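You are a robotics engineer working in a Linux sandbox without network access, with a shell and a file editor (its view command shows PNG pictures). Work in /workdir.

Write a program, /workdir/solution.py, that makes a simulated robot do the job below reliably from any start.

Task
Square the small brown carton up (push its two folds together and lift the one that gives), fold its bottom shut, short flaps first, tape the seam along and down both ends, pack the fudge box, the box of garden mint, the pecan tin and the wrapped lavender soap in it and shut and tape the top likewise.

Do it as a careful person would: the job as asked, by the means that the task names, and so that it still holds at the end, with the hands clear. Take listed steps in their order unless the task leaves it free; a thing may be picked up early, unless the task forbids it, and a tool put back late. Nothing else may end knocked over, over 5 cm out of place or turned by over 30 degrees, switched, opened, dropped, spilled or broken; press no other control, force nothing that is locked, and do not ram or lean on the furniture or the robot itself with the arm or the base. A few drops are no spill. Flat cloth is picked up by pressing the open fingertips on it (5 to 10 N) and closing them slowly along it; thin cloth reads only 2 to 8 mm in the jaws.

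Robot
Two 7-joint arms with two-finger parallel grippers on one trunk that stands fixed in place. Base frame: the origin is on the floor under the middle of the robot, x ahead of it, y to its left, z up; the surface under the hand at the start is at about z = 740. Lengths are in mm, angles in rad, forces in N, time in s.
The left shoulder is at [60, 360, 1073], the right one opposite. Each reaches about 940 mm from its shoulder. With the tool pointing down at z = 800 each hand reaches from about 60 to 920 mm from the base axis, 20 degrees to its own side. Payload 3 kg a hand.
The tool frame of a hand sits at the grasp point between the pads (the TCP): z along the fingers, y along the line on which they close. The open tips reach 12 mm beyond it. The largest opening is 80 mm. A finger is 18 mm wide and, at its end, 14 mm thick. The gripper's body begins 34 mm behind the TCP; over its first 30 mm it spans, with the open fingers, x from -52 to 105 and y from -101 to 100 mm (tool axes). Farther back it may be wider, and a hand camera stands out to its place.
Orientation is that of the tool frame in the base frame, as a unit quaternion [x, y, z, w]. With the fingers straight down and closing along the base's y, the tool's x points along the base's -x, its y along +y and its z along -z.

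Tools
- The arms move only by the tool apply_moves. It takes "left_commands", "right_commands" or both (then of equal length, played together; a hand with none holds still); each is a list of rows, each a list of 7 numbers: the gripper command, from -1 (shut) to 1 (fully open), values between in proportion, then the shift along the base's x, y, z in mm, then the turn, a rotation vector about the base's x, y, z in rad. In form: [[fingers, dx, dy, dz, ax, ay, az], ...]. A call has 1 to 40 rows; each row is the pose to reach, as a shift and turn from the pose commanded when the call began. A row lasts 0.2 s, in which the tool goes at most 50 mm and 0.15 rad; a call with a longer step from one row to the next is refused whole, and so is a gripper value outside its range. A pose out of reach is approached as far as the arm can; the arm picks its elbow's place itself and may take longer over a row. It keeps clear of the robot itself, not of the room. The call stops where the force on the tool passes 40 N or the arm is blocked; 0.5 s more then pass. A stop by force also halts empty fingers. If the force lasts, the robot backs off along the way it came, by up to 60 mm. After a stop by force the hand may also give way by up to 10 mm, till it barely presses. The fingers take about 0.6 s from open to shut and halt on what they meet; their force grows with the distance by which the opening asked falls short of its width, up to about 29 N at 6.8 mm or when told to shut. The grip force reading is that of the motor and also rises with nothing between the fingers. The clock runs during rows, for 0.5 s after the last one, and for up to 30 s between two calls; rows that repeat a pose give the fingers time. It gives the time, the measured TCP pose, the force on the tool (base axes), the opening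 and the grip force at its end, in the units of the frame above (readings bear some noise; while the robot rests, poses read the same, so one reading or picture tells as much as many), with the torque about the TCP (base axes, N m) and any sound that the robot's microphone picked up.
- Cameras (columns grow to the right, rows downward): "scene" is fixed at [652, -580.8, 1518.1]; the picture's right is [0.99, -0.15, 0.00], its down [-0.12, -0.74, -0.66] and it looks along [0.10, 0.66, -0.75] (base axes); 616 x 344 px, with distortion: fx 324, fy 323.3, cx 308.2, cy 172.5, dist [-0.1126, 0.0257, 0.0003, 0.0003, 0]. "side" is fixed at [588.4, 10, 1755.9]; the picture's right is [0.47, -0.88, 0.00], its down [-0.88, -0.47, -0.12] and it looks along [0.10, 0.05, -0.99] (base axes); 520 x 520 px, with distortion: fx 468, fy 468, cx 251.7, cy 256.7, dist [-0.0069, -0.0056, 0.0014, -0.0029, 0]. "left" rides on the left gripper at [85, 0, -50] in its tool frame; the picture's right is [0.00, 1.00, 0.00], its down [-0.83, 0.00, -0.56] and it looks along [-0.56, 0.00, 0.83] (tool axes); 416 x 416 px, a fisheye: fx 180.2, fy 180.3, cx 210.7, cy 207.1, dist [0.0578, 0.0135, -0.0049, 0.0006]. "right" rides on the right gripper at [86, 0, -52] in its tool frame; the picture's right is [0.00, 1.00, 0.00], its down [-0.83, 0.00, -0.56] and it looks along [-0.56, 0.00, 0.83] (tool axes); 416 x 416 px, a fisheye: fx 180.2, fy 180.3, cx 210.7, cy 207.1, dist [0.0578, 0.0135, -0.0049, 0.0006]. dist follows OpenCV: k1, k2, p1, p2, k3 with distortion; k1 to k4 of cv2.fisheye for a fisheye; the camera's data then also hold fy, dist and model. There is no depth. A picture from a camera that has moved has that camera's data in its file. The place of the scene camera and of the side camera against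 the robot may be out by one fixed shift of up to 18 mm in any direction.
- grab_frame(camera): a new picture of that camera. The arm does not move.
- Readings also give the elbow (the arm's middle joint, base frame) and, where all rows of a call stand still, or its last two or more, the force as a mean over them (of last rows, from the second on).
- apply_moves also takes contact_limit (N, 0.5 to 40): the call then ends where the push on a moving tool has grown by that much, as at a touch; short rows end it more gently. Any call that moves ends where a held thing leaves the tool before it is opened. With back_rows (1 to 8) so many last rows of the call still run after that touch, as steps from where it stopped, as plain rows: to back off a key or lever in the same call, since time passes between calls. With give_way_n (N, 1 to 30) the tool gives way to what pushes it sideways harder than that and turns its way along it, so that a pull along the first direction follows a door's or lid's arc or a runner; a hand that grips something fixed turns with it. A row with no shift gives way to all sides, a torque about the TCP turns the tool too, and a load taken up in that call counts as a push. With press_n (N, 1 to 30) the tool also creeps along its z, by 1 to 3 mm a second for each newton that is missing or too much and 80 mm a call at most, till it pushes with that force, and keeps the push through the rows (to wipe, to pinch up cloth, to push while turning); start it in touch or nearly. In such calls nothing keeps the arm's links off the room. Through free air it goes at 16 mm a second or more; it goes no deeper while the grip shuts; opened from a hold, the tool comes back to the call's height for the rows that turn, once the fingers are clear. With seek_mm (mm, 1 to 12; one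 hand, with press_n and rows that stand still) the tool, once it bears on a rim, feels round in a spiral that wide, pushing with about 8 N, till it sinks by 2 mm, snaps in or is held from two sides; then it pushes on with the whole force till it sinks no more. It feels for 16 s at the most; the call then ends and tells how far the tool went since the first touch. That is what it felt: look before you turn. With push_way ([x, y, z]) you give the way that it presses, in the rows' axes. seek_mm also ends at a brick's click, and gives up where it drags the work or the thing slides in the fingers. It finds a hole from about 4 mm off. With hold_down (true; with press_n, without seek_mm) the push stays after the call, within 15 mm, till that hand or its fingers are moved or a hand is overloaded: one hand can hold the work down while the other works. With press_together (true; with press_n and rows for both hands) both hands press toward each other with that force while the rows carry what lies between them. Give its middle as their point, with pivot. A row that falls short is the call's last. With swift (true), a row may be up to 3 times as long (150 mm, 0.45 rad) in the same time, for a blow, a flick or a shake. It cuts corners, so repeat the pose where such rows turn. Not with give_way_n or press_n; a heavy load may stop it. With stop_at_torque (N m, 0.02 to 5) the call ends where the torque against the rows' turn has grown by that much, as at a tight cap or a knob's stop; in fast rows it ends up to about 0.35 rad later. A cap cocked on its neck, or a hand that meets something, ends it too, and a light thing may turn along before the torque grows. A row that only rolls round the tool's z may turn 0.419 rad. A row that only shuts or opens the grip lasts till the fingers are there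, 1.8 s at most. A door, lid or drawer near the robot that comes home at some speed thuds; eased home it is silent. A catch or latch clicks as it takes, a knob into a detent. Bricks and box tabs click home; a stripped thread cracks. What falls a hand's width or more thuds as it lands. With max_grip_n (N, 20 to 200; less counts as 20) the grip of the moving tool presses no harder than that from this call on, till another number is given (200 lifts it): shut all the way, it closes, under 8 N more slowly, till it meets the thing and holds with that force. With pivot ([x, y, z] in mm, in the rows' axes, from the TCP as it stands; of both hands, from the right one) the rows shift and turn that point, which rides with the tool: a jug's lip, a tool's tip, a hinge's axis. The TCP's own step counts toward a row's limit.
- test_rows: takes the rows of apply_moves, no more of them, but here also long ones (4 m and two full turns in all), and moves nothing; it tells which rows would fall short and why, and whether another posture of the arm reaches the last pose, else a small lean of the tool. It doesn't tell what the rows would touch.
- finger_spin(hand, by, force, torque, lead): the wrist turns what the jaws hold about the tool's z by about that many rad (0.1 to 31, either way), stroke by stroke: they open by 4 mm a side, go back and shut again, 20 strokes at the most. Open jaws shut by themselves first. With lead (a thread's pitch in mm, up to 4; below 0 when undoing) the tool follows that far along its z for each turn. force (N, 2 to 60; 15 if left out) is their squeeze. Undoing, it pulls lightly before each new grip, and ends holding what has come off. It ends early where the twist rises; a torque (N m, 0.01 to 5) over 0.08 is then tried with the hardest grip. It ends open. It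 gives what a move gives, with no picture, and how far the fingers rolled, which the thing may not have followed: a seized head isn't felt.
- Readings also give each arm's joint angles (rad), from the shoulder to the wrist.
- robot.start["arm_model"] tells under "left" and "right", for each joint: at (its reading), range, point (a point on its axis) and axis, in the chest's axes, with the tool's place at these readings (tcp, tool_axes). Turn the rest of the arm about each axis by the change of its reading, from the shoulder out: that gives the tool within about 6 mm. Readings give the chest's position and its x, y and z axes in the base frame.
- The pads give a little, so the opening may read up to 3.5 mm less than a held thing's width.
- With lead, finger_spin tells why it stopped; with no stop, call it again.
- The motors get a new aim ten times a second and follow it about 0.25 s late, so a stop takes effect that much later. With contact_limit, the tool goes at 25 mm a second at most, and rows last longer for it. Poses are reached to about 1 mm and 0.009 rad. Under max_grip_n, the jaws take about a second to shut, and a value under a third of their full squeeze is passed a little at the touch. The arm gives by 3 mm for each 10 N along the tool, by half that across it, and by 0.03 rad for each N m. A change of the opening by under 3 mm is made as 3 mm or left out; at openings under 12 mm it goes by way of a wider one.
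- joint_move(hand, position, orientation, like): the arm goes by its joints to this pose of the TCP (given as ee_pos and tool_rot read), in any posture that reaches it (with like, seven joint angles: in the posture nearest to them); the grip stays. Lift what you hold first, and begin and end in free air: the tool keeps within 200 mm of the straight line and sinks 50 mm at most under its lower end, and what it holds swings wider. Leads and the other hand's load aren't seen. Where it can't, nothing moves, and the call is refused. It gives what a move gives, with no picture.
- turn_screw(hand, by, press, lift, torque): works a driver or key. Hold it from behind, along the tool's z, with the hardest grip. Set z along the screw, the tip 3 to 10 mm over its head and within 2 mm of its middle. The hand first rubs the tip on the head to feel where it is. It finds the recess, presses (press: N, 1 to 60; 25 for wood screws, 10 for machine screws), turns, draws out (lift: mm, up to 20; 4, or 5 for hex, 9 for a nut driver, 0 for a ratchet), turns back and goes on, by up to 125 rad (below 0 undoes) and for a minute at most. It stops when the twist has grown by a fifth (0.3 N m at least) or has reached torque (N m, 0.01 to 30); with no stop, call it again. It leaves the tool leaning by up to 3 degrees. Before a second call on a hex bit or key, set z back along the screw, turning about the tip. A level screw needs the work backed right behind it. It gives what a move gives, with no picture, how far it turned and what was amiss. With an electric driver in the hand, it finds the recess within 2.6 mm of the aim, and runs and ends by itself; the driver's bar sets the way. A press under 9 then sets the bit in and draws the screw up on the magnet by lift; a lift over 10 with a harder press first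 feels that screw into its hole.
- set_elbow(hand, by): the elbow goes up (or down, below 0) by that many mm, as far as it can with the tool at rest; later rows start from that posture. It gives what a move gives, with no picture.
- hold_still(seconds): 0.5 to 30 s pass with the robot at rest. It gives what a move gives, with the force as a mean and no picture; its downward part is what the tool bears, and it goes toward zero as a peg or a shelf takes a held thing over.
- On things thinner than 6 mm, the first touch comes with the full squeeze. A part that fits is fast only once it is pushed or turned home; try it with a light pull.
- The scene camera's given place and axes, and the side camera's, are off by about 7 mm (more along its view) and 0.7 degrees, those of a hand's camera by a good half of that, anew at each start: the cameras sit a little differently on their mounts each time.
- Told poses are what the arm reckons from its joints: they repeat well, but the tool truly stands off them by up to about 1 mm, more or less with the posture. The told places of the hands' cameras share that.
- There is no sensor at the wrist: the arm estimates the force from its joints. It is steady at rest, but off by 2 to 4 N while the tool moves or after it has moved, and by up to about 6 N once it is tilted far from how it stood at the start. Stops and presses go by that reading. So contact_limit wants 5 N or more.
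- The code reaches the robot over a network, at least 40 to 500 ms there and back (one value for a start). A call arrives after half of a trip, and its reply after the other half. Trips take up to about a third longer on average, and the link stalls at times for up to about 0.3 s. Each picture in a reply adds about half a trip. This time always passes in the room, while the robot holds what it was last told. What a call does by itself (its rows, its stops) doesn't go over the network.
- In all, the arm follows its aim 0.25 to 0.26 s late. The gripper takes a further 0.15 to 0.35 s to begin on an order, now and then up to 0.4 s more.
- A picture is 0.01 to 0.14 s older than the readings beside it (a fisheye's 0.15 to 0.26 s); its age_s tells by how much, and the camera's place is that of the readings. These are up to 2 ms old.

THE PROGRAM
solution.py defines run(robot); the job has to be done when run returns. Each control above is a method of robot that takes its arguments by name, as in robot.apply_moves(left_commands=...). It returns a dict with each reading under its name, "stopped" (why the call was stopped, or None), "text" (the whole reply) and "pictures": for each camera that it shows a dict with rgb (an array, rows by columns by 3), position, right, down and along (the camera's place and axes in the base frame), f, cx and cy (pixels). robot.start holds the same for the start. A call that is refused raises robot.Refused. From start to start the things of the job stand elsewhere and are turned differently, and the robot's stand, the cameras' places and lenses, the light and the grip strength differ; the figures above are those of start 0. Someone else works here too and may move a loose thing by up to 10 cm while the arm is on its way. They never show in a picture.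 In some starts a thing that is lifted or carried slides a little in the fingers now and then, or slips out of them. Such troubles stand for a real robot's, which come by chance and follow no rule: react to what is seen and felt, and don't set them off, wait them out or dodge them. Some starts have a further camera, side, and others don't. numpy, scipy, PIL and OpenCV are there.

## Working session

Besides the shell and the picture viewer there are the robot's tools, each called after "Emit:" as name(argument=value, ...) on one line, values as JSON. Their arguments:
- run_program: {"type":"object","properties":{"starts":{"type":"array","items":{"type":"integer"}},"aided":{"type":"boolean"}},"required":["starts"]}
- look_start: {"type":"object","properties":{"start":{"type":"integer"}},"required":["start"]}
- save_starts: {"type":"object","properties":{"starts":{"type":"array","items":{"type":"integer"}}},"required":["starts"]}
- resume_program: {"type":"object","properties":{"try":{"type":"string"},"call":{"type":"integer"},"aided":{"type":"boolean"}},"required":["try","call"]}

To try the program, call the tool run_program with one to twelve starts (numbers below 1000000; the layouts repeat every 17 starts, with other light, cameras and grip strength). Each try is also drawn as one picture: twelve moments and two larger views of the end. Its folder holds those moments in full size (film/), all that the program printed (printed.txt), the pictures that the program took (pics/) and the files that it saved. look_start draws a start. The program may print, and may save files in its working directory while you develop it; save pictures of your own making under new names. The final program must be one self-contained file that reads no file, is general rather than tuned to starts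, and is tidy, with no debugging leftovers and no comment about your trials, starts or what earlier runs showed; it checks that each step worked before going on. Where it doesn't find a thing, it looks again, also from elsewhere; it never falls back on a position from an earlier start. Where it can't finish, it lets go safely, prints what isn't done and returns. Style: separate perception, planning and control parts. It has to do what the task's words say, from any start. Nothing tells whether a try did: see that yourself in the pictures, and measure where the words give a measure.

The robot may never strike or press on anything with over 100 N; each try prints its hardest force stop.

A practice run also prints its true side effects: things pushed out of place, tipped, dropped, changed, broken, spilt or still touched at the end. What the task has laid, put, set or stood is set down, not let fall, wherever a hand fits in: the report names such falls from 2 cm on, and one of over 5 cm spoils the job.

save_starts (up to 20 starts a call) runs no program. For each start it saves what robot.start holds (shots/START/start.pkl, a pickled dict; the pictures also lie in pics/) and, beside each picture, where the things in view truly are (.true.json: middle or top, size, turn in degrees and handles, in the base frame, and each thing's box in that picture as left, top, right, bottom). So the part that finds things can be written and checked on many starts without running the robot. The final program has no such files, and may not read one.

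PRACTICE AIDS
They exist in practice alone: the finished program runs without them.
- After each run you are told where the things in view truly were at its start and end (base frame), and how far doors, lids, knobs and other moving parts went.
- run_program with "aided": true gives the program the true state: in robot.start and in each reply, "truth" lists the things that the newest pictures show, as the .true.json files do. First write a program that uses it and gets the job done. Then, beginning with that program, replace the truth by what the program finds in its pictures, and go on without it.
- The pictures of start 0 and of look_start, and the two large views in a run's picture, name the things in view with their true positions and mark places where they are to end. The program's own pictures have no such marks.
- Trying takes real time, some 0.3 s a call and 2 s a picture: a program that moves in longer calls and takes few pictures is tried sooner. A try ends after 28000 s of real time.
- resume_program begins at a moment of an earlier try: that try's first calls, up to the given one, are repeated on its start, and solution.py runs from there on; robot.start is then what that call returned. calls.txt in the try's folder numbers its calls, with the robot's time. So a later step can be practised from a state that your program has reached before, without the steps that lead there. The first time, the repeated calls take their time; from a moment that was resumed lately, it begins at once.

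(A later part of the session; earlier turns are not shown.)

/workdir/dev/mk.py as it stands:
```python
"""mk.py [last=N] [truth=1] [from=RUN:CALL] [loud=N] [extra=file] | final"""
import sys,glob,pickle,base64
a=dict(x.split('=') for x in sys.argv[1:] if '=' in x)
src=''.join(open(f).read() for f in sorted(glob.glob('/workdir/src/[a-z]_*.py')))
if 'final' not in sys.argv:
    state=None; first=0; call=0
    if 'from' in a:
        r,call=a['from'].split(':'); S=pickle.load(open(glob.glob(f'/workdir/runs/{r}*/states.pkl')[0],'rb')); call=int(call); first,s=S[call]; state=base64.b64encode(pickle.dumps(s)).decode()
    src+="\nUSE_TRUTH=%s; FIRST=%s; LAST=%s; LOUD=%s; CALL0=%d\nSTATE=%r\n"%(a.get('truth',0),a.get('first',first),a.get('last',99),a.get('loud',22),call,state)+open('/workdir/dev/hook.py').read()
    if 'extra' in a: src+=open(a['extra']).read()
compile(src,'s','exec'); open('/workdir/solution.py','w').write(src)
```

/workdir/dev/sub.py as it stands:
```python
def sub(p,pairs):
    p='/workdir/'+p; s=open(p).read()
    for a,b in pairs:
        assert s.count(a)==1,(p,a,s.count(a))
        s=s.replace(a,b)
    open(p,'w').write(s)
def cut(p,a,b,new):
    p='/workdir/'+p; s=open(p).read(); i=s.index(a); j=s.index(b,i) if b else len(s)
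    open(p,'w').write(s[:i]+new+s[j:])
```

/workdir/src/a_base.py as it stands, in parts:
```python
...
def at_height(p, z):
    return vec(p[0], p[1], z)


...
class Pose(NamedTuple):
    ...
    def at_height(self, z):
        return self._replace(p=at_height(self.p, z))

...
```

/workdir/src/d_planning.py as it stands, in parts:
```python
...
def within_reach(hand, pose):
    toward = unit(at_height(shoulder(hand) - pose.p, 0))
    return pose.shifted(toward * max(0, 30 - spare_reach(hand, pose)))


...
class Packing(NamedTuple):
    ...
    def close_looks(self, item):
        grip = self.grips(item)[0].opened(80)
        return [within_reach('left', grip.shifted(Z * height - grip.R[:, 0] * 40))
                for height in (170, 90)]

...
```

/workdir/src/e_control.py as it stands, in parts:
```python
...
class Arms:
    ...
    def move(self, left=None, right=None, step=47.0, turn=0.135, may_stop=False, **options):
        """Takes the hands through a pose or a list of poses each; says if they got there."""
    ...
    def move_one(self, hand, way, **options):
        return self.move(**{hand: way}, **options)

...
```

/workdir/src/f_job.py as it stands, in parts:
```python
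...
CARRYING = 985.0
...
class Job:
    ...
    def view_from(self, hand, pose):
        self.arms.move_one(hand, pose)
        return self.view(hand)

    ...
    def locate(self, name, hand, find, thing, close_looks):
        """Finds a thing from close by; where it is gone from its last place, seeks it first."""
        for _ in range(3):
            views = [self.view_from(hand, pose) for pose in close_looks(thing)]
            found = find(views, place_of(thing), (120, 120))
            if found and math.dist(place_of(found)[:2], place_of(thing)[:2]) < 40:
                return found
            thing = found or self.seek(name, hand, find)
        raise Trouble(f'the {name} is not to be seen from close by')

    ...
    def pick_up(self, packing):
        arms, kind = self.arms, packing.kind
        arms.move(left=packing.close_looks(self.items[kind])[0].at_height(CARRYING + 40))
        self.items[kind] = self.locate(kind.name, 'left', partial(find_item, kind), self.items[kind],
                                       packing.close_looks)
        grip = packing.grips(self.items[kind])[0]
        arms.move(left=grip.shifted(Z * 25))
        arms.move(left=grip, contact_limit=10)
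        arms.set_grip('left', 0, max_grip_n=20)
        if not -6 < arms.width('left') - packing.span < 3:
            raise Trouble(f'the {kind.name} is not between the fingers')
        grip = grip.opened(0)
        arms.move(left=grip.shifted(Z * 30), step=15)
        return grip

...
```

```bash
cd /workdir/dev; python - <<'E'
from sub import *
sub('src/f_job.py',[
('''            views = [self.view_from(hand, pose) for pose in close_looks(thing)]
''','''            poses = close_looks(thing)
            self.arms.move_one(hand, within_reach(hand, poses[0].at_height(CARRYING + 50)))
            views = [self.view_from(hand, pose) for pose in poses]
'''),
('''        arms.move(left=packing.close_looks(self.items[kind])[0].at_height(CARRYING + 40))
''',''),
])
E
cd ..; python dev/mk.py
```

```text
(no output)
```

Emit:
run_program(starts=[0,3,4,6,7,9,10,11,12,13,14,15], aided=true)

```text
start 0: the program ran to its end; ended at 724 s after 331 calls; force stops 0; side effects: none; picture: runs/078_start0/film.png
truly, at the start (base frame, mm): fudge box middle [739.0, 313.0, 760.0], turned 180.0 degrees; small brown carton inside top [691.0, -50.0, 818.0], turned -93.0 degrees; box of garden mint middle [738.0, 213.0, 764.0], turned 180.0 degrees; pecan tin middle [642.0, 313.0, 763.0], turned 180.0 degrees; wrapped lavender soap middle [641.0, 218.0, 757.0], turned 180.0 degrees; small brown carton back bottom flap middle [640.0, -197.0, 751.0], turned to 0.0 degrees (shut 90.0, open 0.0); small brown carton back wall middle [729.0, -202.0, 751.0], turned to 178.0 degrees (shut 90.0, open 0.0); small brown carton right wall middle [728.0, -232.0, 744.0], turned to 2.0 degrees (shut 90.0, open 0.0); small brown carton front bottom flap middle [647.0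, -48.0, 742.0], turned to 0.0 degrees (shut 90.0, open 0.0); small brown carton back top flap middle [818.0, -206.0, 751.0], turned to 0.0 degrees (shut 90.0, open 0.0); small brown carton left bottom flap middle [652.0, -18.0, 748.0], turned to 0.0 degrees (shut 90.0, open 0.0); lid middle [750.0, 610.0, 1010.0], turned 90.0 degrees; small brown carton left wall middle [737.0, -22.0, 748.0], turned to 2.0 degrees (shut 90.0, open 0.0); wooden gift tray middle [693.0, 263.0, 745.0], turned 180.0 degrees; blue tape gun middle [783.0, -437.0, 769.0], turned -3.0 degrees; small brown carton front top flap middle [824.0, -56.0, 742.0], turned to 0.0 degrees (shut 90.0, open 0.0)
truly, at the end (base frame, mm): small brown carton middle [666.0, -184.0, 792.0], turned 162.0 degrees; fudge box middle [678.0, -140.0, 759.0], turned -107.0 degrees; small brown carton inside top [690.0, -110.0, 748.0], turned 162.0 degrees; box of garden mint middle [701.0, -71.0, 767.0], turned 162.0 degrees; pecan tin middle [701.0, -71.0, 806.0], turned -104.0 degrees; wrapped lavender soap middle [679.0, -137.0, 788.0], turned 161.0 degrees; small brown carton front top flap middle [678.0, -147.0, 843.0], turned to 90.3 degrees (shut 90.0, open 0.0); small brown carton back top flap middle [696.0, -72.0, 843.0], turned to 90.3 degrees (shut 90.0, open 0.0); small brown carton right top flap middle [622.0, -87.0, 839.0], turned to 90.0 degrees (shut 90.0, open 0.0); small brown carton left top flap middle [752.0, -132.0, 839.0], turned to 90.1 degrees (shut 90.0, open 0.0); small brown carton back wall middle [707.0, -35.0, 792.0], turned to 92.5 degrees (shut 90.0, open 0.0); small brown carton right wall middle [585.0, -77.0, 792.0], turned to 87.5 degrees (shut 90.0, open 0.0); small brown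 carton left wall middle [789.0, -142.0, 792.0], turned to 87.5 degrees (shut 90.0, open 0.0); small brown carton front bottom flap middle [678.0, -147.0, 742.0], turned to 90.0 degrees (shut 90.0, open 0.0); small brown carton back bottom flap middle [696.0, -72.0, 742.0], turned to 90.0 degrees (shut 90.0, open 0.0); small brown carton left bottom flap middle [752.0, -132.0, 745.0], turned to 89.7 degrees (shut 90.0, open 0.0)
truly, parts that move: small brown carton back bottom flap turns from 90 (shut) to 0 (open) degrees: 0 at the start, -2.1 to 90.3 on the way, 90 at the end; small brown carton back wall turns from 90 (shut) to 0 (open) degrees: 178 at the start, 45 to 178 on the way, 92.5 at the end; small brown carton right wall turns from 90 (shut) to 0 (open) degrees: 2 at the start, 2 to 135 on the way, 87.5 at the end; small brown carton front bottom flap turns from 90 (shut) to 0 (open) degrees: 0 at the start, -2 to 90.3 on the way, 90 at the end; small brown carton back top flap turns from 90 (shut) to 0 (open) degrees: 0 at the start, -121.8 to 90.3 on the way, 90.3 at the end; small brown carton left bottom flap turns from 90 (shut) to 0 (open) degrees: 0 at the start, 0 to 149.9 on the way, 89.7 at the end; small brown carton left wall turns from 90 (shut) to 0 (open) degrees: 2 at the start, 2 to 135 on the way, 87.5 at the end; small brown carton front top flap turns from 90 (shut) to 0 (open) degrees: 0 at the start, -122.3 to 90.3 on the way, 90.3 at the end
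................................................................................................................................................................................................................................................................................................................................................................................................................................................................................................................................................................................................................................................................................................................................................................................................................................................................................................................................................................................................................................................................................................................................................................................................................................................................................................................................................................................................................................................................................................................................................................................................................................................................................................................................................................................................................................................................................................................................................................................................................................................................................................................................................................................................................................................................................................................................................................................................................................................................................................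...................................................................................................

start 3: the program ran to its end; ended at 743 s after 321 calls; force stops 0; side effects: none; picture: runs/078_start3/film.png
truly, at the start (base frame, mm): small brown carton middle [635.0, -11.0, 742.0], turned -65.0 degrees; fudge box middle [609.0, 297.0, 760.0], turned -78.0 degrees; small brown carton inside top [595.0, -30.0, 818.0], turned -65.0 degrees; box of garden mint middle [706.0, 318.0, 764.0], turned -78.0 degrees; pecan tin middle [629.0, 202.0, 763.0], turned -78.0 degrees; wrapped lavender soap middle [722.0, 222.0, 757.0], turned -78.0 degrees; wooden gift tray middle [667.0, 263.0, 745.0], turned -78.0 degrees; small brown carton back bottom flap middle [619.0, -184.0, 751.0], turned to 0.0 degrees (shut 90.0, open 0.0); small brown carton front bottom flap middle [555.0, -49.0, 742.0], turned to 0.0 degrees (shut 90.0, open 0.0); small brown carton back wall middle [699.0, -146.0, 751.0], turned to 178.0 degrees (shut 90.0, open 0.0); small brown carton left bottom flap middle [545.0, -20.0, 748.0], turned to 0.0 degrees (shut 90.0, open 0.0); lid middle [700.0, 610.0, 1010.0], turned 90.0 degrees; small brown carton left wall middle [622.0, 16.0, 748.0], turned to 2.0 degrees (shut 90.0, open 0.0); water bottle middle [700.0, 610.0, 906.0], turned 90.0 degrees; small brown carton back top flap middle [780.0, -108.0, 751.0], turned to 0.0 degrees (shut 90.0, open 0.0); small brown carton front top flap middle [715.0, 27.0, 742.0], turned to 0.0 degrees (shut 90.0, open 0.0)
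truly, at the end (base frame, mm): small brown carton middle [606.0, -181.0, 792.0], turned 159.0 degrees; fudge box middle [619.0, -139.0, 759.0], turned -110.0 degrees; small brown carton inside top [633.0, -109.0, 748.0], turned 159.0 degrees; box of garden mint middle [644.0, -68.0, 767.0], turned -21.0 degrees; pecan tin middle [644.0, -69.0, 806.0], turned 8.0 degrees; wrapped lavender soap middle [621.0, -132.0, 788.0], turned -20.0 degrees; small brown carton front top flap middle [620.0, -146.0, 843.0], turned to 90.3 degrees (shut 90.0, open 0.0); small brown carton back top flap middle [641.0, -71.0, 843.0], turned to 90.3 degrees (shut 90.0, open 0.0); small brown carton right top flap middle [567.0, -83.0, 839.0], turned to 90.4 degrees (shut 90.0, open 0.0); small brown carton left top flap middle [694.0, -134.0, 839.0], turned to 90.1 degrees (shut 90.0, open 0.0); small brown carton back wall middle [655.0, -35.0, 792.0], turned to 92.4 degrees (shut 90.0, open 0.0); small brown carton right wall middle [531.0, -70.0, 792.0], turned to 87.6 degrees (shut 90.0, open 0.0); small brown carton left wall middle [730.0, -146.0, 792.0], turned to 87.6 degrees (shut 90.0, open 0.0); small brown carton front bottom flap middle [620.0, -146.0, 742.0], turned to 90.0 degrees (shut 90.0, open 0.0); small brown carton back bottom flap middle [641.0, -71.0, 742.0], turned to 90.0 degrees (shut 90.0, open 0.0); small brown carton left bottom flap middle [694.0, -134.0, 745.0], turned to 89.7 degrees (shut 90.0, open 0.0)
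truly, parts that move: small brown carton back bottom flap turns from 90 (shut) to 0 (open) degrees: 0 at the start, -1.3 to 90.3 on the way, 90 at the end; small brown carton front bottom flap turns from 90 (shut) to 0 (open) degrees: 0 at the start, -1.3 to 90.3 on the way, 90 at the end; small brown carton back wall turns from 90 (shut) to 0 (open) degrees: 178 at the start, 45 to 178 on the way, 92.4 at the end; small brown carton left bottom flap turns from 90 (shut) to 0 (open) degrees: 0 at the start, 0 to 149.1 on the way, 89.7 at the end; small brown carton left wall turns from 90 (shut) to 0 (open) degrees: 2 at the start, 2 to 135 on the way, 87.6 at the end; small brown carton back top flap turns from 90 (shut) to 0 (open) degrees: 0 at the start, -122.8 to 90.3 on the way, 90.3 at the end; small brown carton front top flap turns from 90 (shut) to 0 (open) degrees: 0 at the start, -122.7 to 90.3 on the way, 90.3 at the end; small brown carton left top flap turns from 90 (shut) to 0 (open) degrees: 0 at the start, -1.3 to 148.7 on the way, 90.1 at the end
....................................................................................................................................................................................................................................................................................................................................................................................................................................................................................................................................................................................................................................................................................................................................................................................................................................................................................................................................................................................................................................................................................................................................................................................................................................................................................................................................................................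...............................................................................................................................................................................................................................................................................................................................................................................................................................................................................................................................................................................................................................................................................................................................................................................................................................................................................................................................................................................................................................................................................................................................................................................................................................

start 4: the program ran to its end; ended at 727 s after 323 calls; force stops 0; side effects: none; picture: runs/078_start4/film.png
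truly, at the start (base frame, mm): small brown carton middle [592.0, -70.0, 742.0], turned -62.0 degrees; fudge box middle [626.0, 228.0, 760.0], turned -81.0 degrees; small brown carton inside top [553.0, -91.0, 818.0], turned -62.0 degrees; box of garden mint middle [724.0, 244.0, 764.0], turned -81.0 degrees; pecan tin middle [641.0, 133.0, 763.0], turned -81.0 degrees; wrapped lavender soap middle [735.0, 148.0, 757.0], turned -81.0 degrees; small brown carton back bottom flap middle [585.0, -244.0, 751.0], turned to 0.0 degrees (shut 90.0, open 0.0); small brown carton back wall middle [663.0, -202.0, 751.0], turned to 178.0 degrees (shut 90.0, open 0.0); lid middle [650.0, 560.0, 1010.0], turned 90.0 degrees; small brown carton back top flap middle [741.0, -160.0, 751.0], turned to 0.0 degrees (shut 90.0, open 0.0); wooden gift tray middle [682.0, 192.0, 745.0], turned -81.0 degrees; small brown carton front bottom flap middle [514.0, -112.0, 742.0], turned to 0.0 degrees (shut 90.0, open 0.0); small brown carton left bottom flap middle [503.0, -83.0, 748.0], turned to 0.0 degrees (shut 90.0, open 0.0); small brown carton left wall middle [578.0, -43.0, 748.0], turned to 2.0 degrees (shut 90.0, open 0.0); small brown carton front top flap middle [671.0, -28.0, 742.0], turned to 0.0 degrees (shut 90.0, open 0.0); small brown carton left top flap middle [653.0, -3.0, 748.0], turned to 0.0 degrees (shut 90.0, open 0.0)
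truly, at the end (base frame, mm): small brown carton middle [599.0, -207.0, 792.0], turned 160.0 degrees; fudge box middle [611.0, -163.0, 759.0], turned -110.0 degrees; small brown carton inside top [625.0, -135.0, 748.0], turned 160.0 degrees; box of garden mint middle [636.0, -93.0, 767.0], turned -20.0 degrees; pecan tin middle [636.0, -91.0, 806.0], turned 10.0 degrees; wrapped lavender soap middle [611.0, -161.0, 788.0], turned -19.0 degrees; small brown carton front top flap middle [612.0, -171.0, 843.0], turned to 90.3 degrees (shut 90.0, open 0.0); small brown carton back top flap middle [632.0, -96.0, 843.0], turned to 90.3 degrees (shut 90.0, open 0.0); small brown carton right top flap middle [558.0, -109.0, 839.0], turned to 90.1 degrees (shut 90.0, open 0.0); small brown carton left top flap middle [686.0, -158.0, 839.0], turned to 90.0 degrees (shut 90.0, open 0.0); small brown carton back wall middle [645.0, -60.0, 792.0], turned to 92.5 degrees (shut 90.0, open 0.0); small brown carton right wall middle [521.0, -97.0, 792.0], turned to 87.5 degrees (shut 90.0, open 0.0); small brown carton left wall middle [722.0, -170.0, 792.0], turned to 87.5 degrees (shut 90.0, open 0.0); small brown carton front bottom flap middle [612.0, -171.0, 742.0], turned to 90.0 degrees (shut 90.0, open 0.0); small brown carton back bottom flap middle [632.0, -96.0, 742.0], turned to 90.0 degrees (shut 90.0, open 0.0); small brown carton left bottom flap middle [686.0, -158.0, 745.0], turned to 89.7 degrees (shut 90.0, open 0.0)
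truly, parts that move: small brown carton back bottom flap turns from 90 (shut) to 0 (open) degrees: 0 at the start, -1.5 to 90.3 on the way, 90 at the end; small brown carton back wall turns from 90 (shut) to 0 (open) degrees: 178 at the start, 45 to 178 on the way, 92.5 at the end; small brown carton back top flap turns from 90 (shut) to 0 (open) degrees: 0 at the start, -121 to 90.3 on the way, 90.3 at the end; small brown carton front bottom flap turns from 90 (shut) to 0 (open) degrees: 0 at the start, -1.5 to 90.3 on the way, 90 at the end; small brown carton left bottom flap turns from 90 (shut) to 0 (open) degrees: 0 at the start, 0 to 149.6 on the way, 89.7 at the end; small brown carton left wall turns from 90 (shut) to 0 (open) degrees: 2 at the start, 2 to 135 on the way, 87.5 at the end; small brown carton front top flap turns from 90 (shut) to 0 (open) degrees: 0 at the start, -122.8 to 90.3 on the way, 90.3 at the end; small brown carton left top flap turns from 90 (shut) to 0 (open) degrees: 0 at the start, -0.9 to 148.8 on the way, 90 at the end
........................................................................................................................................................................................................................................................................................................................................................................................................................................................................................................................................................................................................................................................................................................................................................................................................................................................................................................................................................................................................................................................................................................................................................................................................................................................................................................................................................................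...........................................................................................................................................................................................................................................................................................................................................................................................................................................................................................................................................................................................................................................................................................................................................................................................................................................................................................................................................................................................................................................................................................................................................................................................................................

start 6: the program ran to its end; ended at 725 s after 322 calls; force stops 0; side effects: none; picture: runs/078_start6/film.png
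truly, at the start (base frame, mm): small brown carton middle [620.0, -41.0, 742.0], turned -105.0 degrees; fudge box middle [546.0, 305.0, 760.0], turned -97.0 degrees; small brown carton inside top [577.0, -29.0, 818.0], turned -105.0 degrees; box of garden mint middle [645.0, 292.0, 764.0], turned -97.0 degrees; pecan tin middle [534.0, 209.0, 763.0], turned -97.0 degrees; wrapped lavender soap middle [628.0, 197.0, 757.0], turned -97.0 degrees; wooden gift tray middle [590.0, 254.0, 745.0], turned -97.0 degrees; small brown carton back top flap middle [666.0, -209.0, 751.0], turned to 0.0 degrees (shut 90.0, open 0.0); lid middle [650.0, 610.0, 1010.0], turned 90.0 degrees; small brown carton back wall middle [581.0, -186.0, 751.0], turned to 178.0 degrees (shut 90.0, open 0.0); water bottle middle [650.0, 610.0, 906.0], turned 90.0 degrees; small brown carton back bottom flap middle [495.0, -162.0, 751.0], turned to 0.0 degrees (shut 90.0, open 0.0); blue tape gun middle [651.0, -460.0, 769.0], turned 19.0 degrees; small brown carton front top flap middle [706.0, -65.0, 742.0], turned to 0.0 degrees (shut 90.0, open 0.0); small brown carton left top flap middle [710.0, -35.0, 748.0], turned to 0.0 degrees (shut 90.0, open 0.0); small brown carton left wall middle [628.0, -12.0, 748.0], turned to 2.0 degrees (shut 90.0, open 0.0)
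truly, at the end (base frame, mm): small brown carton middle [600.0, -183.0, 792.0], turned 160.0 degrees; fudge box middle [611.0, -141.0, 759.0], turned -109.0 degrees; small brown carton inside top [626.0, -111.0, 748.0], turned 160.0 degrees; box of garden mint middle [634.0, -70.0, 767.0], turned -20.0 degrees; pecan tin middle [636.0, -70.0, 806.0], turned -9.0 degrees; wrapped lavender soap middle [612.0, -136.0, 788.0], turned -19.0 degrees; small brown carton front top flap middle [613.0, -147.0, 843.0], turned to 90.3 degrees (shut 90.0, open 0.0); small brown carton back top flap middle [633.0, -72.0, 843.0], turned to 90.3 degrees (shut 90.0, open 0.0); small brown carton right top flap middle [558.0, -85.0, 839.0], turned to 90.5 degrees (shut 90.0, open 0.0); small brown carton left top flap middle [687.0, -134.0, 839.0], turned to 90.0 degrees (shut 90.0, open 0.0); small brown carton back wall middle [645.0, -36.0, 792.0], turned to 92.5 degrees (shut 90.0, open 0.0); small brown carton right wall middle [522.0, -74.0, 792.0], turned to 87.5 degrees (shut 90.0, open 0.0); small brown carton left wall middle [723.0, -145.0, 792.0], turned to 87.5 degrees (shut 90.0, open 0.0); small brown carton front bottom flap middle [613.0, -147.0, 742.0], turned to 90.0 degrees (shut 90.0, open 0.0); small brown carton back bottom flap middle [633.0, -72.0, 742.0], turned to 90.0 degrees (shut 90.0, open 0.0); small brown carton left bottom flap middle [687.0, -134.0, 745.0], turned to 89.7 degrees (shut 90.0, open 0.0)
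truly, parts that move: small brown carton back top flap turns from 90 (shut) to 0 (open) degrees: 0 at the start, -123.1 to 90.3 on the way, 90.3 at the end; small brown carton back wall turns from 90 (shut) to 0 (open) degrees: 178 at the start, 45 to 178 on the way, 92.5 at the end; small brown carton back bottom flap turns from 90 (shut) to 0 (open) degrees: 0 at the start, -1.3 to 90.3 on the way, 90 at the end; small brown carton front top flap turns from 90 (shut) to 0 (open) degrees: 0 at the start, -123.3 to 90.3 on the way, 90.3 at the end; small brown carton left top flap turns from 90 (shut) to 0 (open) degrees: 0 at the start, -0.3 to 148.8 on the way, 90 at the end; small brown carton left wall turns from 90 (shut) to 0 (open) degrees: 2 at the start, 2 to 135 on the way, 87.5 at the end; small brown carton left bottom flap turns from 90 (shut) to 0 (open) degrees: 0 at the start, 0 to 148.8 on the way, 89.7 at the end; small brown carton front bottom flap turns from 90 (shut) to 0 (open) degrees: 0 at the start, -1.4 to 90.3 on the way, 90 at the end
......................................................................................................................................................................................................................................................................................................................................................................................................................................................................................................................................................................................................................................................................................................................................................................................................................................................................................................................................................................................................................................................................................................................................................................................................................................................................................................................................................................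.............................................................................................................................................................................................................................................................................................................................................................................................................................................................................................................................................................................................................................................................................................................................................................................................................................................................................................................................................................................................................................................................................................................................................................................................................................

start 7: the program ran to its end; ended at 956 s after 357 calls; force stops 0; side effects: none; picture: runs/078_start7/film.png
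truly, at the start (base frame, mm): small brown carton middle [591.0, -99.0, 742.0], turned -65.0 degrees; fudge box middle [601.0, 230.0, 760.0], turned -68.0 degrees; small brown carton inside top [550.0, -118.0, 818.0], turned -65.0 degrees; box of garden mint middle [694.0, 267.0, 764.0], turned -68.0 degrees; pecan tin middle [638.0, 140.0, 763.0], turned -68.0 degrees; wrapped lavender soap middle [726.0, 176.0, 757.0], turned -68.0 degrees; small brown carton back wall middle [654.0, -235.0, 751.0], turned to 178.0 degrees (shut 90.0, open 0.0); small brown carton back bottom flap middle [573.0, -272.0, 751.0], turned to 0.0 degrees (shut 90.0, open 0.0); wooden gift tray middle [665.0, 207.0, 745.0], turned -68.0 degrees; small brown carton right wall middle [666.0, -263.0, 744.0], turned to 2.0 degrees (shut 90.0, open 0.0); small brown carton right bottom flap middle [589.0, -298.0, 744.0], turned to -0.0 degrees (shut 90.0, open 0.0); small brown carton back top flap middle [734.0, -198.0, 751.0], turned to 0.0 degrees (shut 90.0, open 0.0); small brown carton front bottom flap middle [510.0, -136.0, 742.0], turned to 0.0 degrees (shut 90.0, open 0.0); small brown carton left wall middle [578.0, -72.0, 748.0], turned to 2.0 degrees (shut 90.0, open 0.0); small brown carton left bottom flap middle [501.0, -107.0, 748.0], turned to 0.0 degrees (shut 90.0, open 0.0); small brown carton front top flap middle [672.0, -62.0, 742.0], turned to 0.0 degrees (shut 90.0, open 0.0)
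truly, at the end (base frame, mm): small brown carton middle [598.0, -195.0, 792.0], turned 160.0 degrees; fudge box middle [611.0, -150.0, 759.0], turned -109.0 degrees; small brown carton inside top [624.0, -123.0, 748.0], turned 160.0 degrees; pecan tin middle [635.0, -81.0, 806.0], turned 24.0 degrees; wrapped lavender soap middle [611.0, -150.0, 788.0], turned -19.0 degrees; small brown carton front top flap middle [611.0, -159.0, 843.0], turned to 90.3 degrees (shut 90.0, open 0.0); small brown carton back top flap middle [631.0, -84.0, 843.0], turned to 90.3 degrees (shut 90.0, open 0.0); small brown carton right top flap middle [556.0, -97.0, 839.0], turned to 90.3 degrees (shut 90.0, open 0.0); small brown carton left top flap middle [685.0, -146.0, 839.0], turned to 90.0 degrees (shut 90.0, open 0.0); small brown carton back wall middle [644.0, -48.0, 792.0], turned to 92.4 degrees (shut 90.0, open 0.0); small brown carton right wall middle [520.0, -86.0, 792.0], turned to 87.6 degrees (shut 90.0, open 0.0); small brown carton left wall middle [721.0, -157.0, 792.0], turned to 87.6 degrees (shut 90.0, open 0.0); small brown carton front bottom flap middle [611.0, -159.0, 742.0], turned to 90.0 degrees (shut 90.0, open 0.0); small brown carton back bottom flap middle [631.0, -84.0, 742.0], turned to 90.0 degrees (shut 90.0, open 0.0); small brown carton left bottom flap middle [685.0, -146.0, 745.0], turned to 89.7 degrees (shut 90.0, open 0.0); wooden gift tray middle [665.0, 207.0, 745.0], turned -68.0 degrees
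truly, parts that move: small brown carton back wall turns from 90 (shut) to 0 (open) degrees: 178 at the start, 45 to 178 on the way, 92.4 at the end; small brown carton back bottom flap turns from 90 (shut) to 0 (open) degrees: 0 at the start, -1.5 to 90.3 on the way, 90 at the end; small brown carton right wall turns from 90 (shut) to 0 (open) degrees: 2 at the start, 2 to 135 on the way, 87.6 at the end; small brown carton right bottom flap turns from 90 (shut) to 0 (open) degrees: -0 at the start, -0 to 148.7 on the way, 89.7 at the end; small brown carton back top flap turns from 90 (shut) to 0 (open) degrees: 0 at the start, -123.3 to 90.3 on the way, 90.3 at the end; small brown carton front bottom flap turns from 90 (shut) to 0 (open) degrees: 0 at the start, -2.1 to 90.3 on the way, 90 at the end; small brown carton left wall turns from 90 (shut) to 0 (open) degrees: 2 at the start, 2 to 135 on the way, 87.6 at the end; small brown carton left bottom flap turns from 90 (shut) to 0 (open) degrees: 0 at the start, 0 to 149.7 on the way, 89.7 at the end
...........................................................................................................................................................................................................................................................................................................................................................................................................................................................................................................................................................................................................................................................................................................................................................................................................................................................................................................................................................................................................................................................................................................................................................................................................................................................................................................................................................................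........................................................................................................................................................................................................................................................................................................................................................................................................................................................................................................................................................................................................................................................................................................................................................................................................................................................................................................................................................................................................................................................................................................................................................................................................................

start 9: the program ran to its end; ended at 746 s after 325 calls; force stops 0; side effects: none; picture: runs/078_start9/film.png
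truly, at the start (base frame, mm): small brown carton middle [686.0, -49.0, 742.0], turned -103.0 degrees; fudge box middle [717.0, 283.0, 760.0], turned 157.0 degrees; small brown carton inside top [643.0, -39.0, 818.0], turned -103.0 degrees; box of garden mint middle [678.0, 191.0, 764.0], turned 157.0 degrees; pecan tin middle [628.0, 321.0, 763.0], turned 157.0 degrees; wrapped lavender soap middle [591.0, 234.0, 757.0], turned 157.0 degrees; wooden gift tray middle [656.0, 255.0, 745.0], turned 157.0 degrees; small brown carton back bottom flap middle [566.0, -174.0, 751.0], turned to 0.0 degrees (shut 90.0, open 0.0); small brown carton back wall middle [652.0, -195.0, 751.0], turned to 178.0 degrees (shut 90.0, open 0.0); small brown carton right bottom flap middle [563.0, -205.0, 744.0], turned to -0.0 degrees (shut 90.0, open 0.0); small brown carton right wall middle [645.0, -224.0, 744.0], turned to 2.0 degrees (shut 90.0, open 0.0); water bottle middle [700.0, 610.0, 906.0], turned 90.0 degrees; small brown carton back top flap middle [739.0, -215.0, 751.0], turned to 0.0 degrees (shut 90.0, open 0.0); small brown carton front bottom flap middle [600.0, -28.0, 742.0], turned to 0.0 degrees (shut 90.0, open 0.0); small brown carton left bottom flap middle [611.0, 0.0, 748.0], turned to 0.0 degrees (shut 90.0, open 0.0); small brown carton left wall middle [693.0, -19.0, 748.0], turned to 2.0 degrees (shut 90.0, open 0.0)
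truly, at the end (base frame, mm): small brown carton middle [608.0, -180.0, 792.0], turned 160.0 degrees; fudge box middle [622.0, -135.0, 759.0], turned -110.0 degrees; small brown carton inside top [634.0, -108.0, 748.0], turned 160.0 degrees; box of garden mint middle [646.0, -70.0, 767.0], turned 161.0 degrees; pecan tin middle [646.0, -69.0, 806.0], turned -128.0 degrees; wrapped lavender soap middle [621.0, -138.0, 788.0], turned 161.0 degrees; small brown carton front top flap middle [621.0, -144.0, 843.0], turned to 90.3 degrees (shut 90.0, open 0.0); small brown carton back top flap middle [641.0, -69.0, 843.0], turned to 90.3 degrees (shut 90.0, open 0.0); small brown carton right top flap middle [567.0, -82.0, 839.0], turned to 90.0 degrees (shut 90.0, open 0.0); small brown carton left top flap middle [695.0, -131.0, 839.0], turned to 90.0 degrees (shut 90.0, open 0.0); small brown carton back wall middle [654.0, -33.0, 792.0], turned to 92.5 degrees (shut 90.0, open 0.0); small brown carton right wall middle [531.0, -70.0, 792.0], turned to 87.5 degrees (shut 90.0, open 0.0); small brown carton left wall middle [732.0, -143.0, 792.0], turned to 87.5 degrees (shut 90.0, open 0.0); small brown carton front bottom flap middle [621.0, -144.0, 742.0], turned to 90.0 degrees (shut 90.0, open 0.0); small brown carton back bottom flap middle [641.0, -69.0, 742.0], turned to 90.0 degrees (shut 90.0, open 0.0); small brown carton left bottom flap middle [695.0, -131.0, 745.0], turned to 89.7 degrees (shut 90.0, open 0.0)
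truly, parts that move: small brown carton back bottom flap turns from 90 (shut) to 0 (open) degrees: 0 at the start, -1.3 to 90.3 on the way, 90 at the end; small brown carton back wall turns from 90 (shut) to 0 (open) degrees: 178 at the start, 45 to 178 on the way, 92.5 at the end; small brown carton right bottom flap turns from 90 (shut) to 0 (open) degrees: -0 at the start, -0 to 149.4 on the way, 89.7 at the end; small brown carton right wall turns from 90 (shut) to 0 (open) degrees: 2 at the start, 2 to 135 on the way, 87.5 at the end; small brown carton back top flap turns from 90 (shut) to 0 (open) degrees: 0 at the start, -122.4 to 90.3 on the way, 90.3 at the end; small brown carton front bottom flap turns from 90 (shut) to 0 (open) degrees: 0 at the start, -1.3 to 90.3 on the way, 90 at the end; small brown carton left bottom flap turns from 90 (shut) to 0 (open) degrees: 0 at the start, 0 to 148.6 on the way, 89.7 at the end; small brown carton left wall turns from 90 (shut) to 0 (open) degrees: 2 at the start, 2 to 135 on the way, 87.5 at the end
...........................................................................................................................................................................................................................................................................................................................................................................................................................................................................................................................................................................................................................................................................................................................................................................................................................................................................................................................................................................................................................................................................................................................................................................................................................................................................................................................................................................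........................................................................................................................................................................................................................................................................................................................................................................................................................................................................................................................................................................................................................................................................................................................................................................................................................................................................................................................................................................................................................................................................................................................................................................................................................

start 10: the program ran to its end; ended at 543 s after 249 calls; force stops 3, the hardest at 111 N; side effects: none; picture: runs/078_start10/film.png
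truly, at the start (base frame, mm): small brown carton middle [616.0, -111.0, 742.0], turned -98.0 degrees; fudge box middle [689.0, 176.0, 760.0], turned 115.0 degrees; small brown carton inside top [572.0, -105.0, 818.0], turned -98.0 degrees; box of garden mint middle [599.0, 133.0, 764.0], turned 115.0 degrees; pecan tin middle [648.0, 263.0, 763.0], turned 115.0 degrees; wrapped lavender soap middle [562.0, 223.0, 757.0], turned 115.0 degrees; small brown carton back wall middle [596.0, -259.0, 751.0], turned to 178.0 degrees (shut 90.0, open 0.0); small brown carton back top flap middle [684.0, -271.0, 751.0], turned to 0.0 degrees (shut 90.0, open 0.0); small brown carton front top flap middle [704.0, -123.0, 742.0], turned to 0.0 degrees (shut 90.0, open 0.0); small brown carton left wall middle [620.0, -81.0, 748.0], turned to 2.0 degrees (shut 90.0, open 0.0); small brown carton back bottom flap middle [508.0, -247.0, 751.0], turned to 0.0 degrees (shut 90.0, open 0.0); small brown carton left top flap middle [705.0, -92.0, 748.0], turned to 0.0 degrees (shut 90.0, open 0.0); wooden gift tray middle [625.0, 195.0, 745.0], turned 115.0 degrees; small brown carton front bottom flap middle [528.0, -99.0, 742.0], turned to 0.0 degrees (shut 90.0, open 0.0); small brown carton left bottom flap middle [536.0, -70.0, 748.0], turned to 0.0 degrees (shut 90.0, open 0.0); blue tape gun middle [684.0, -480.0, 769.0], turned -1.0 degrees
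truly, at the end (base frame, mm): small brown carton middle [566.0, -67.0, 792.0], turned 65.0 degrees; fudge box middle [608.0, -84.0, 760.0], turned -25.0 degrees; small brown carton inside top [635.0, -100.0, 748.0], turned 65.0 degrees; box of garden mint middle [599.0, 133.0, 764.0], turned 115.0 degrees; pecan tin middle [648.0, 263.0, 763.0], turned 115.0 degrees; wrapped lavender soap middle [562.0, 223.0, 757.0], turned 115.0 degrees; small brown carton left top flap middle [592.0, -194.0, 877.0], turned to -0.1 degrees (shut 90.0, open 0.0); small brown carton front top flap middle [534.0, -52.0, 856.0], turned to -69.7 degrees (shut 90.0, open 0.0); small brown carton right top flap middle [682.0, -1.0, 877.0], turned to 1.5 degrees (shut 90.0, open 0.0); small brown carton back top flap middle [740.0, -142.0, 856.0], turned to -69.8 degrees (shut 90.0, open 0.0); small brown carton left wall middle [592.0, -194.0, 792.0], turned to 87.5 degrees (shut 90.0, open 0.0); small brown carton back wall middle [708.0, -127.0, 792.0], turned to 92.5 degrees (shut 90.0, open 0.0); small brown carton right wall middle [682.0, 0.0, 792.0], turned to 87.5 degrees (shut 90.0, open 0.0); small brown carton left bottom flap middle [606.0, -159.0, 746.0], turned to 89.9 degrees (shut 90.0, open 0.0); small brown carton front bottom flap middle [601.0, -84.0, 742.0], turned to 90.1 degrees (shut 90.0, open 0.0); small brown carton back bottom flap middle [673.0, -111.0, 742.0], turned to 90.2 degrees (shut 90.0, open 0.0)
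truly, parts that move: small brown carton back wall turns from 90 (shut) to 0 (open) degrees: 178 at the start, 45 to 178 on the way, 92.5 at the end; small brown carton back top flap turns from 90 (shut) to 0 (open) degrees: 0 at the start, -122.1 to 2.1 on the way, -69.8 at the end; small brown carton front top flap turns from 90 (shut) to 0 (open) degrees: 0 at the start, -122.2 to 1.5 on the way, -69.7 at the end; small brown carton left wall turns from 90 (shut) to 0 (open) degrees: 2 at the start, 2 to 135 on the way, 87.5 at the end; small brown carton back bottom flap turns from 90 (shut) to 0 (open) degrees: 0 at the start, -1.3 to 90.3 on the way, 90.2 at the end; small brown carton left top flap turns from 90 (shut) to 0 (open) degrees: 0 at the start, -0.1 to 0.6 on the way, -0.1 at the end; small brown carton front bottom flap turns from 90 (shut) to 0 (open) degrees: 0 at the start, -1.6 to 90.3 on the way, 90.1 at the end; small brown carton left bottom flap turns from 90 (shut) to 0 (open) degrees: 0 at the start, 0 to 149.4 on the way, 89.9 at the end
..................................................................................................................................................................................................................................................................................................................................................................................................................................................................................................................................................................................................................................................................................................................................................................................................................................................................................................................................................................................................................................................................................................................................................................................................................................................................................................................................................................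.................................................................................................................................................................................................................................................................................................................................................................................................................................................................................................................................................................................................................................................................................................................................................................................................................................................................................................................................................................................................................................................................................................................................................................................................................................

start 11: the program ran to its end; ended at 185 s after 75 calls; force stops 1, the hardest at 40 N; side effects: none; picture: runs/078_start11/film.png
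truly, at the start (base frame, mm): small brown carton middle [706.0, -170.0, 742.0], turned -70.0 degrees; fudge box middle [727.0, 101.0, 760.0], turned 79.0 degrees; small brown carton inside top [664.0, -185.0, 818.0], turned -70.0 degrees; box of garden mint middle [629.0, 119.0, 764.0], turned 79.0 degrees; pecan tin middle [745.0, 196.0, 763.0], turned 79.0 degrees; wrapped lavender soap middle [652.0, 214.0, 757.0], turned 79.0 degrees; wooden gift tray middle [686.0, 154.0, 745.0], turned 79.0 degrees; lid middle [700.0, 510.0, 1010.0], turned 90.0 degrees; water bottle middle [700.0, 510.0, 906.0], turned 90.0 degrees; small brown carton back bottom flap middle [673.0, -341.0, 751.0], turned to 0.0 degrees (shut 90.0, open 0.0); small brown carton front bottom flap middle [622.0, -200.0, 742.0], turned to 0.0 degrees (shut 90.0, open 0.0); small brown carton left bottom flap middle [616.0, -170.0, 748.0], turned to 0.0 degrees (shut 90.0, open 0.0); small brown carton right bottom flap middle [686.0, -368.0, 744.0], turned to -0.0 degrees (shut 90.0, open 0.0); small brown carton back wall middle [756.0, -311.0, 751.0], turned to 178.0 degrees (shut 90.0, open 0.0); small brown carton left wall middle [696.0, -142.0, 748.0], turned to 2.0 degrees (shut 90.0, open 0.0); fish oil capsule middle [420.0, 513.0, 810.0], turned 2.0 degrees
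truly, at the end (base frame, mm): small brown carton middle [658.0, -238.0, 742.0], turned -84.0 degrees; fudge box middle [727.0, 101.0, 760.0], turned 79.0 degrees; small brown carton inside top [613.0, -242.0, 818.0], turned -84.0 degrees; box of garden mint middle [629.0, 119.0, 764.0], turned 79.0 degrees; pecan tin middle [745.0, 196.0, 763.0], turned 79.0 degrees; wrapped lavender soap middle [652.0, 214.0, 757.0], turned 79.0 degrees; small brown carton back bottom flap middle [571.0, -266.0, 894.0], turned to 0.5 degrees (shut 90.0, open 0.0); small brown carton back wall middle [660.0, -257.0, 894.0], turned to 97.7 degrees (shut 90.0, open 0.0); small brown carton right bottom flap middle [585.0, -362.0, 818.0], turned to -0.1 degrees (shut 90.0, open 0.0); small brown carton back top flap middle [748.0, -248.0, 894.0], turned to 0.0 degrees (shut 90.0, open 0.0); small brown carton left wall middle [648.0, -141.0, 818.0], turned to 82.3 degrees (shut 90.0, open 0.0); small brown carton left bottom flap middle [563.0, -150.0, 818.0], turned to 0.0 degrees (shut 90.0, open 0.0); small brown carton right wall middle [669.0, -354.0, 818.0], turned to 82.3 degrees (shut 90.0, open 0.0); small brown carton left top flap middle [732.0, -133.0, 818.0], turned to 0.0 degrees (shut 90.0, open 0.0); small brown carton right top flap middle [754.0, -345.0, 818.0], turned to -0.0 degrees (shut 90.0, open 0.0); small brown carton front bottom flap middle [569.0, -247.0, 742.0], turned to 0.1 degrees (shut 90.0, open 0.0)
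truly, parts that move: small brown carton back bottom flap turns from 90 (shut) to 0 (open) degrees: 0 at the start, 0 to 0.5 on the way, 0.5 at the end; small brown carton front bottom flap turns from 90 (shut) to 0 (open) degrees: 0 at the start, 0 to 0.1 on the way, 0.1 at the end; small brown carton left bottom flap turns from 90 (shut) to 0 (open) degrees: 0 at the start, 0 to 0 on the way, 0 at the end; small brown carton right bottom flap turns from 90 (shut) to 0 (open) degrees: -0 at the start, -0.1 to -0 on the way, -0.1 at the end; small brown carton back wall turns from 90 (shut) to 0 (open) degrees: 178 at the start, 45 to 178 on the way, 97.7 at the end; small brown carton left wall turns from 90 (shut) to 0 (open) degrees: 2 at the start, 2 to 135 on the way, 82.3 at the end; small brown carton left top flap turns from 90 (shut) to 0 (open) degrees: 0 at the start, 0 to 0 on the way, 0 at the end; small brown carton front top flap turns from 90 (shut) to 0 (open) degrees: 0 at the start, 0 to 0 on the way, 0 at the end
.....................................................................................................................................................................................................................................................................................................................................................................................................................................................................................................................................................................................................................................................................................................................................................................................................................................................................................................................................................................................................................................................................................................................................................................................................................................................................................................................................................................................................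..............................................................................................................................................................................................................................................................................................................................................................................................................................................................................................................................................................................................................................................................................................................................................................................................................................................................................................................................................................................................................................................................................................................................................................................................

start 12: the program ran to its end; ended at 145 s after 65 calls; force stops 0; side effects: none; picture: runs/078_start12/film.png
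truly, at the start (base frame, mm): small brown carton middle [733.0, -117.0, 742.0], turned -74.0 degrees; fudge box middle [725.0, 216.0, 760.0], turned -117.0 degrees; small brown carton inside top [690.0, -130.0, 818.0], turned -74.0 degrees; box of garden mint middle [814.0, 170.0, 764.0], turned -117.0 degrees; pecan tin middle [681.0, 130.0, 763.0], turned -117.0 degrees; wrapped lavender soap middle [765.0, 86.0, 757.0], turned -117.0 degrees; small brown carton left bottom flap middle [643.0, -112.0, 748.0], turned to 0.0 degrees (shut 90.0, open 0.0); small brown carton front bottom flap middle [647.0, -142.0, 742.0], turned to 0.0 degrees (shut 90.0, open 0.0); small brown carton back bottom flap middle [688.0, -286.0, 751.0], turned to 0.0 degrees (shut 90.0, open 0.0); wooden gift tray middle [749.0, 153.0, 745.0], turned -117.0 degrees; small brown carton right bottom flap middle [700.0, -314.0, 744.0], turned to -0.0 degrees (shut 90.0, open 0.0); small brown carton left wall middle [725.0, -88.0, 748.0], turned to 2.0 degrees (shut 90.0, open 0.0); small brown carton back wall middle [774.0, -262.0, 751.0], turned to 178.0 degrees (shut 90.0, open 0.0); fish oil capsule middle [520.0, 513.0, 810.0], turned 2.0 degrees; small brown carton right wall middle [782.0, -291.0, 744.0], turned to 2.0 degrees (shut 90.0, open 0.0); pill dish middle [520.0, 530.0, 810.0], turned 0.0 degrees
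truly, at the end (base frame, mm): small brown carton middle [703.0, -220.0, 742.0], turned -91.0 degrees; fudge box middle [723.0, 221.0, 760.0], turned -116.0 degrees; small brown carton inside top [658.0, -220.0, 818.0], turned -91.0 degrees; box of garden mint middle [813.0, 177.0, 764.0], turned -116.0 degrees; pecan tin middle [680.0, 134.0, 763.0], turned -116.0 degrees; wrapped lavender soap middle [766.0, 92.0, 757.0], turned -116.0 degrees; small brown carton back bottom flap middle [614.0, -239.0, 894.0], turned to 0.5 degrees (shut 90.0, open 0.0); small brown carton back wall middle [703.0, -240.0, 894.0], turned to 97.7 degrees (shut 90.0, open 0.0); small brown carton back top flap middle [792.0, -241.0, 894.0], turned to 0.0 degrees (shut 90.0, open 0.0); small brown carton left bottom flap middle [619.0, -122.0, 818.0], turned to 0.0 degrees (shut 90.0, open 0.0); small brown carton right bottom flap middle [617.0, -336.0, 818.0], turned to -0.1 degrees (shut 90.0, open 0.0); small brown carton right wall middle [702.0, -337.0, 818.0], turned to 82.3 degrees (shut 90.0, open 0.0); small brown carton left wall middle [704.0, -123.0, 818.0], turned to 82.3 degrees (shut 90.0, open 0.0); small brown carton right top flap middle [787.0, -338.0, 818.0], turned to -0.0 degrees (shut 90.0, open 0.0); small brown carton left top flap middle [789.0, -124.0, 818.0], turned to 0.1 degrees (shut 90.0, open 0.0); small brown carton front bottom flap middle [614.0, -219.0, 742.0], turned to 0.0 degrees (shut 90.0, open 0.0)
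truly, parts that move: small brown carton left bottom flap turns from 90 (shut) to 0 (open) degrees: 0 at the start, 0 to 0 on the way, 0 at the end; small brown carton front bottom flap turns from 90 (shut) to 0 (open) degrees: 0 at the start, 0 to 0 on the way, 0 at the end; small brown carton back bottom flap turns from 90 (shut) to 0 (open) degrees: 0 at the start, 0 to 0.5 on the way, 0.5 at the end; small brown carton right bottom flap turns from 90 (shut) to 0 (open) degrees: -0 at the start, -0.1 to -0 on the way, -0.1 at the end; small brown carton left wall turns from 90 (shut) to 0 (open) degrees: 2 at the start, 2 to 135 on the way, 82.3 at the end; small brown carton back wall turns from 90 (shut) to 0 (open) degrees: 178 at the start, 45 to 178 on the way, 97.7 at the end; small brown carton right wall turns from 90 (shut) to 0 (open) degrees: 2 at the start, 2 to 135 on the way, 82.3 at the end; small brown carton left top flap turns from 90 (shut) to 0 (open) degrees: 0 at the start, 0 to 0.1 on the way, 0.1 at the end
....................................................................................................................................................................................................................................................................................................................................................................................................................................................................................................................................................................................................................................................................................................................................................................................................................................................................................................................................................................................................................................................................................................................................................................................................................................................................................................................................................................................................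...............................................................................................................................................................................................................................................................................................................................................................................................................................................................................................................................................................................................................................................................................................................................................................................................................................................................................................................................................................................................................................................................................................................................................................................................

start 13: the program ran to its end; ended at 189 s after 85 calls; force stops 7, the hardest at 58 N; side effects: none; picture: runs/078_start13/film.png
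truly, at the start (base frame, mm): fudge box middle [572.0, 120.0, 760.0], turned -10.0 degrees; small brown carton inside top [700.0, -105.0, 818.0], turned -118.0 degrees; box of garden mint middle [590.0, 218.0, 764.0], turned -10.0 degrees; pecan tin middle [667.0, 102.0, 763.0], turned -10.0 degrees; wrapped lavender soap middle [684.0, 196.0, 757.0], turned -10.0 degrees; wooden gift tray middle [625.0, 161.0, 745.0], turned -10.0 degrees; small brown carton back wall middle [670.0, -259.0, 751.0], turned to 178.0 degrees (shut 90.0, open 0.0); small brown carton back bottom flap middle [591.0, -217.0, 751.0], turned to 0.0 degrees (shut 90.0, open 0.0); small brown carton right wall middle [655.0, -285.0, 744.0], turned to 2.0 degrees (shut 90.0, open 0.0); small brown carton right bottom flap middle [580.0, -246.0, 744.0], turned to -0.0 degrees (shut 90.0, open 0.0); small brown carton back top flap middle [748.0, -300.0, 751.0], turned to 0.0 degrees (shut 90.0, open 0.0); small brown carton right top flap middle [731.0, -325.0, 744.0], turned to -0.0 degrees (shut 90.0, open 0.0); water bottle middle [700.0, 510.0, 906.0], turned 90.0 degrees; small brown carton front bottom flap middle [660.0, -85.0, 742.0], turned to 0.0 degrees (shut 90.0, open 0.0); small brown carton left wall middle [753.0, -99.0, 748.0], turned to 2.0 degrees (shut 90.0, open 0.0); small brown carton left bottom flap middle [678.0, -60.0, 748.0], turned to 0.0 degrees (shut 90.0, open 0.0)
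truly, at the end (base frame, mm): small brown carton middle [651.0, -76.0, 742.0], turned -90.0 degrees; fudge box middle [581.0, 116.0, 760.0], turned -8.0 degrees; small brown carton inside top [606.0, -76.0, 818.0], turned -90.0 degrees; box of garden mint middle [596.0, 214.0, 764.0], turned -7.0 degrees; pecan tin middle [676.0, 102.0, 763.0], turned -8.0 degrees; wrapped lavender soap middle [691.0, 196.0, 757.0], turned -7.0 degrees; small brown carton left bottom flap middle [566.0, -46.0, 748.0], turned to 0.4 degrees (shut 90.0, open 0.0); small brown carton left wall middle [651.0, -46.0, 748.0], turned to 2.0 degrees (shut 90.0, open 0.0); small brown carton back bottom flap middle [561.0, -225.0, 751.0], turned to 0.0 degrees (shut 90.0, open 0.0); small brown carton right bottom flap middle [565.0, -256.0, 744.0], turned to -0.0 degrees (shut 90.0, open 0.0); small brown carton back wall middle [650.0, -226.0, 751.0], turned to 178.0 degrees (shut 90.0, open 0.0); small brown carton right wall middle [650.0, -256.0, 744.0], turned to 2.0 degrees (shut 90.0, open 0.0); small brown carton front bottom flap middle [562.0, -76.0, 742.0], turned to 0.0 degrees (shut 90.0, open 0.0); small brown carton left top flap middle [736.0, -47.0, 748.0], turned to 0.0 degrees (shut 90.0, open 0.0); small brown carton right top flap middle [735.0, -257.0, 744.0], turned to -0.0 degrees (shut 90.0, open 0.0); small brown carton back top flap middle [739.0, -227.0, 751.0], turned to 0.0 degrees (shut 90.0, open 0.0)
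truly, parts that move: small brown carton back wall turns from 90 (shut) to 0 (open) degrees: 178 at the start, 178 to 178 on the way, 178 at the end; small brown carton back bottom flap turns from 90 (shut) to 0 (open) degrees: 0 at the start, 0 to 0 on the way, 0 at the end; small brown carton right wall turns from 90 (shut) to 0 (open) degrees: 2 at the start, 2 to 2 on the way, 2 at the end; small brown carton right bottom flap turns from 90 (shut) to 0 (open) degrees: -0 at the start, -0 to -0 on the way, -0 at the end; small brown carton back top flap turns from 90 (shut) to 0 (open) degrees: 0 at the start, 0 to 0 on the way, 0 at the end; small brown carton right top flap turns from 90 (shut) to 0 (open) degrees: -0 at the start, -0 to -0 on the way, -0 at the end; small brown carton front bottom flap turns from 90 (shut) to 0 (open) degrees: 0 at the start, 0 to 0 on the way, 0 at the end; small brown carton left wall turns from 90 (shut) to 0 (open) degrees: 2 at the start, 2 to 2 on the way, 2 at the end
........................................................................................................................................................................................................................................................................................................................................................................................................................................................................................................................................................................................................................................................................................................................................................................................................................................................................................................................................................................................................................................................................................................................................................................................................................................................................................................................................................................................................................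...........................................................................................................................................................................................................................................................................................................................................................................................................................................................................................................................................................................................................................................................................................................................................................................................................................................................................................................................................................................................................................................................................................................................................................................

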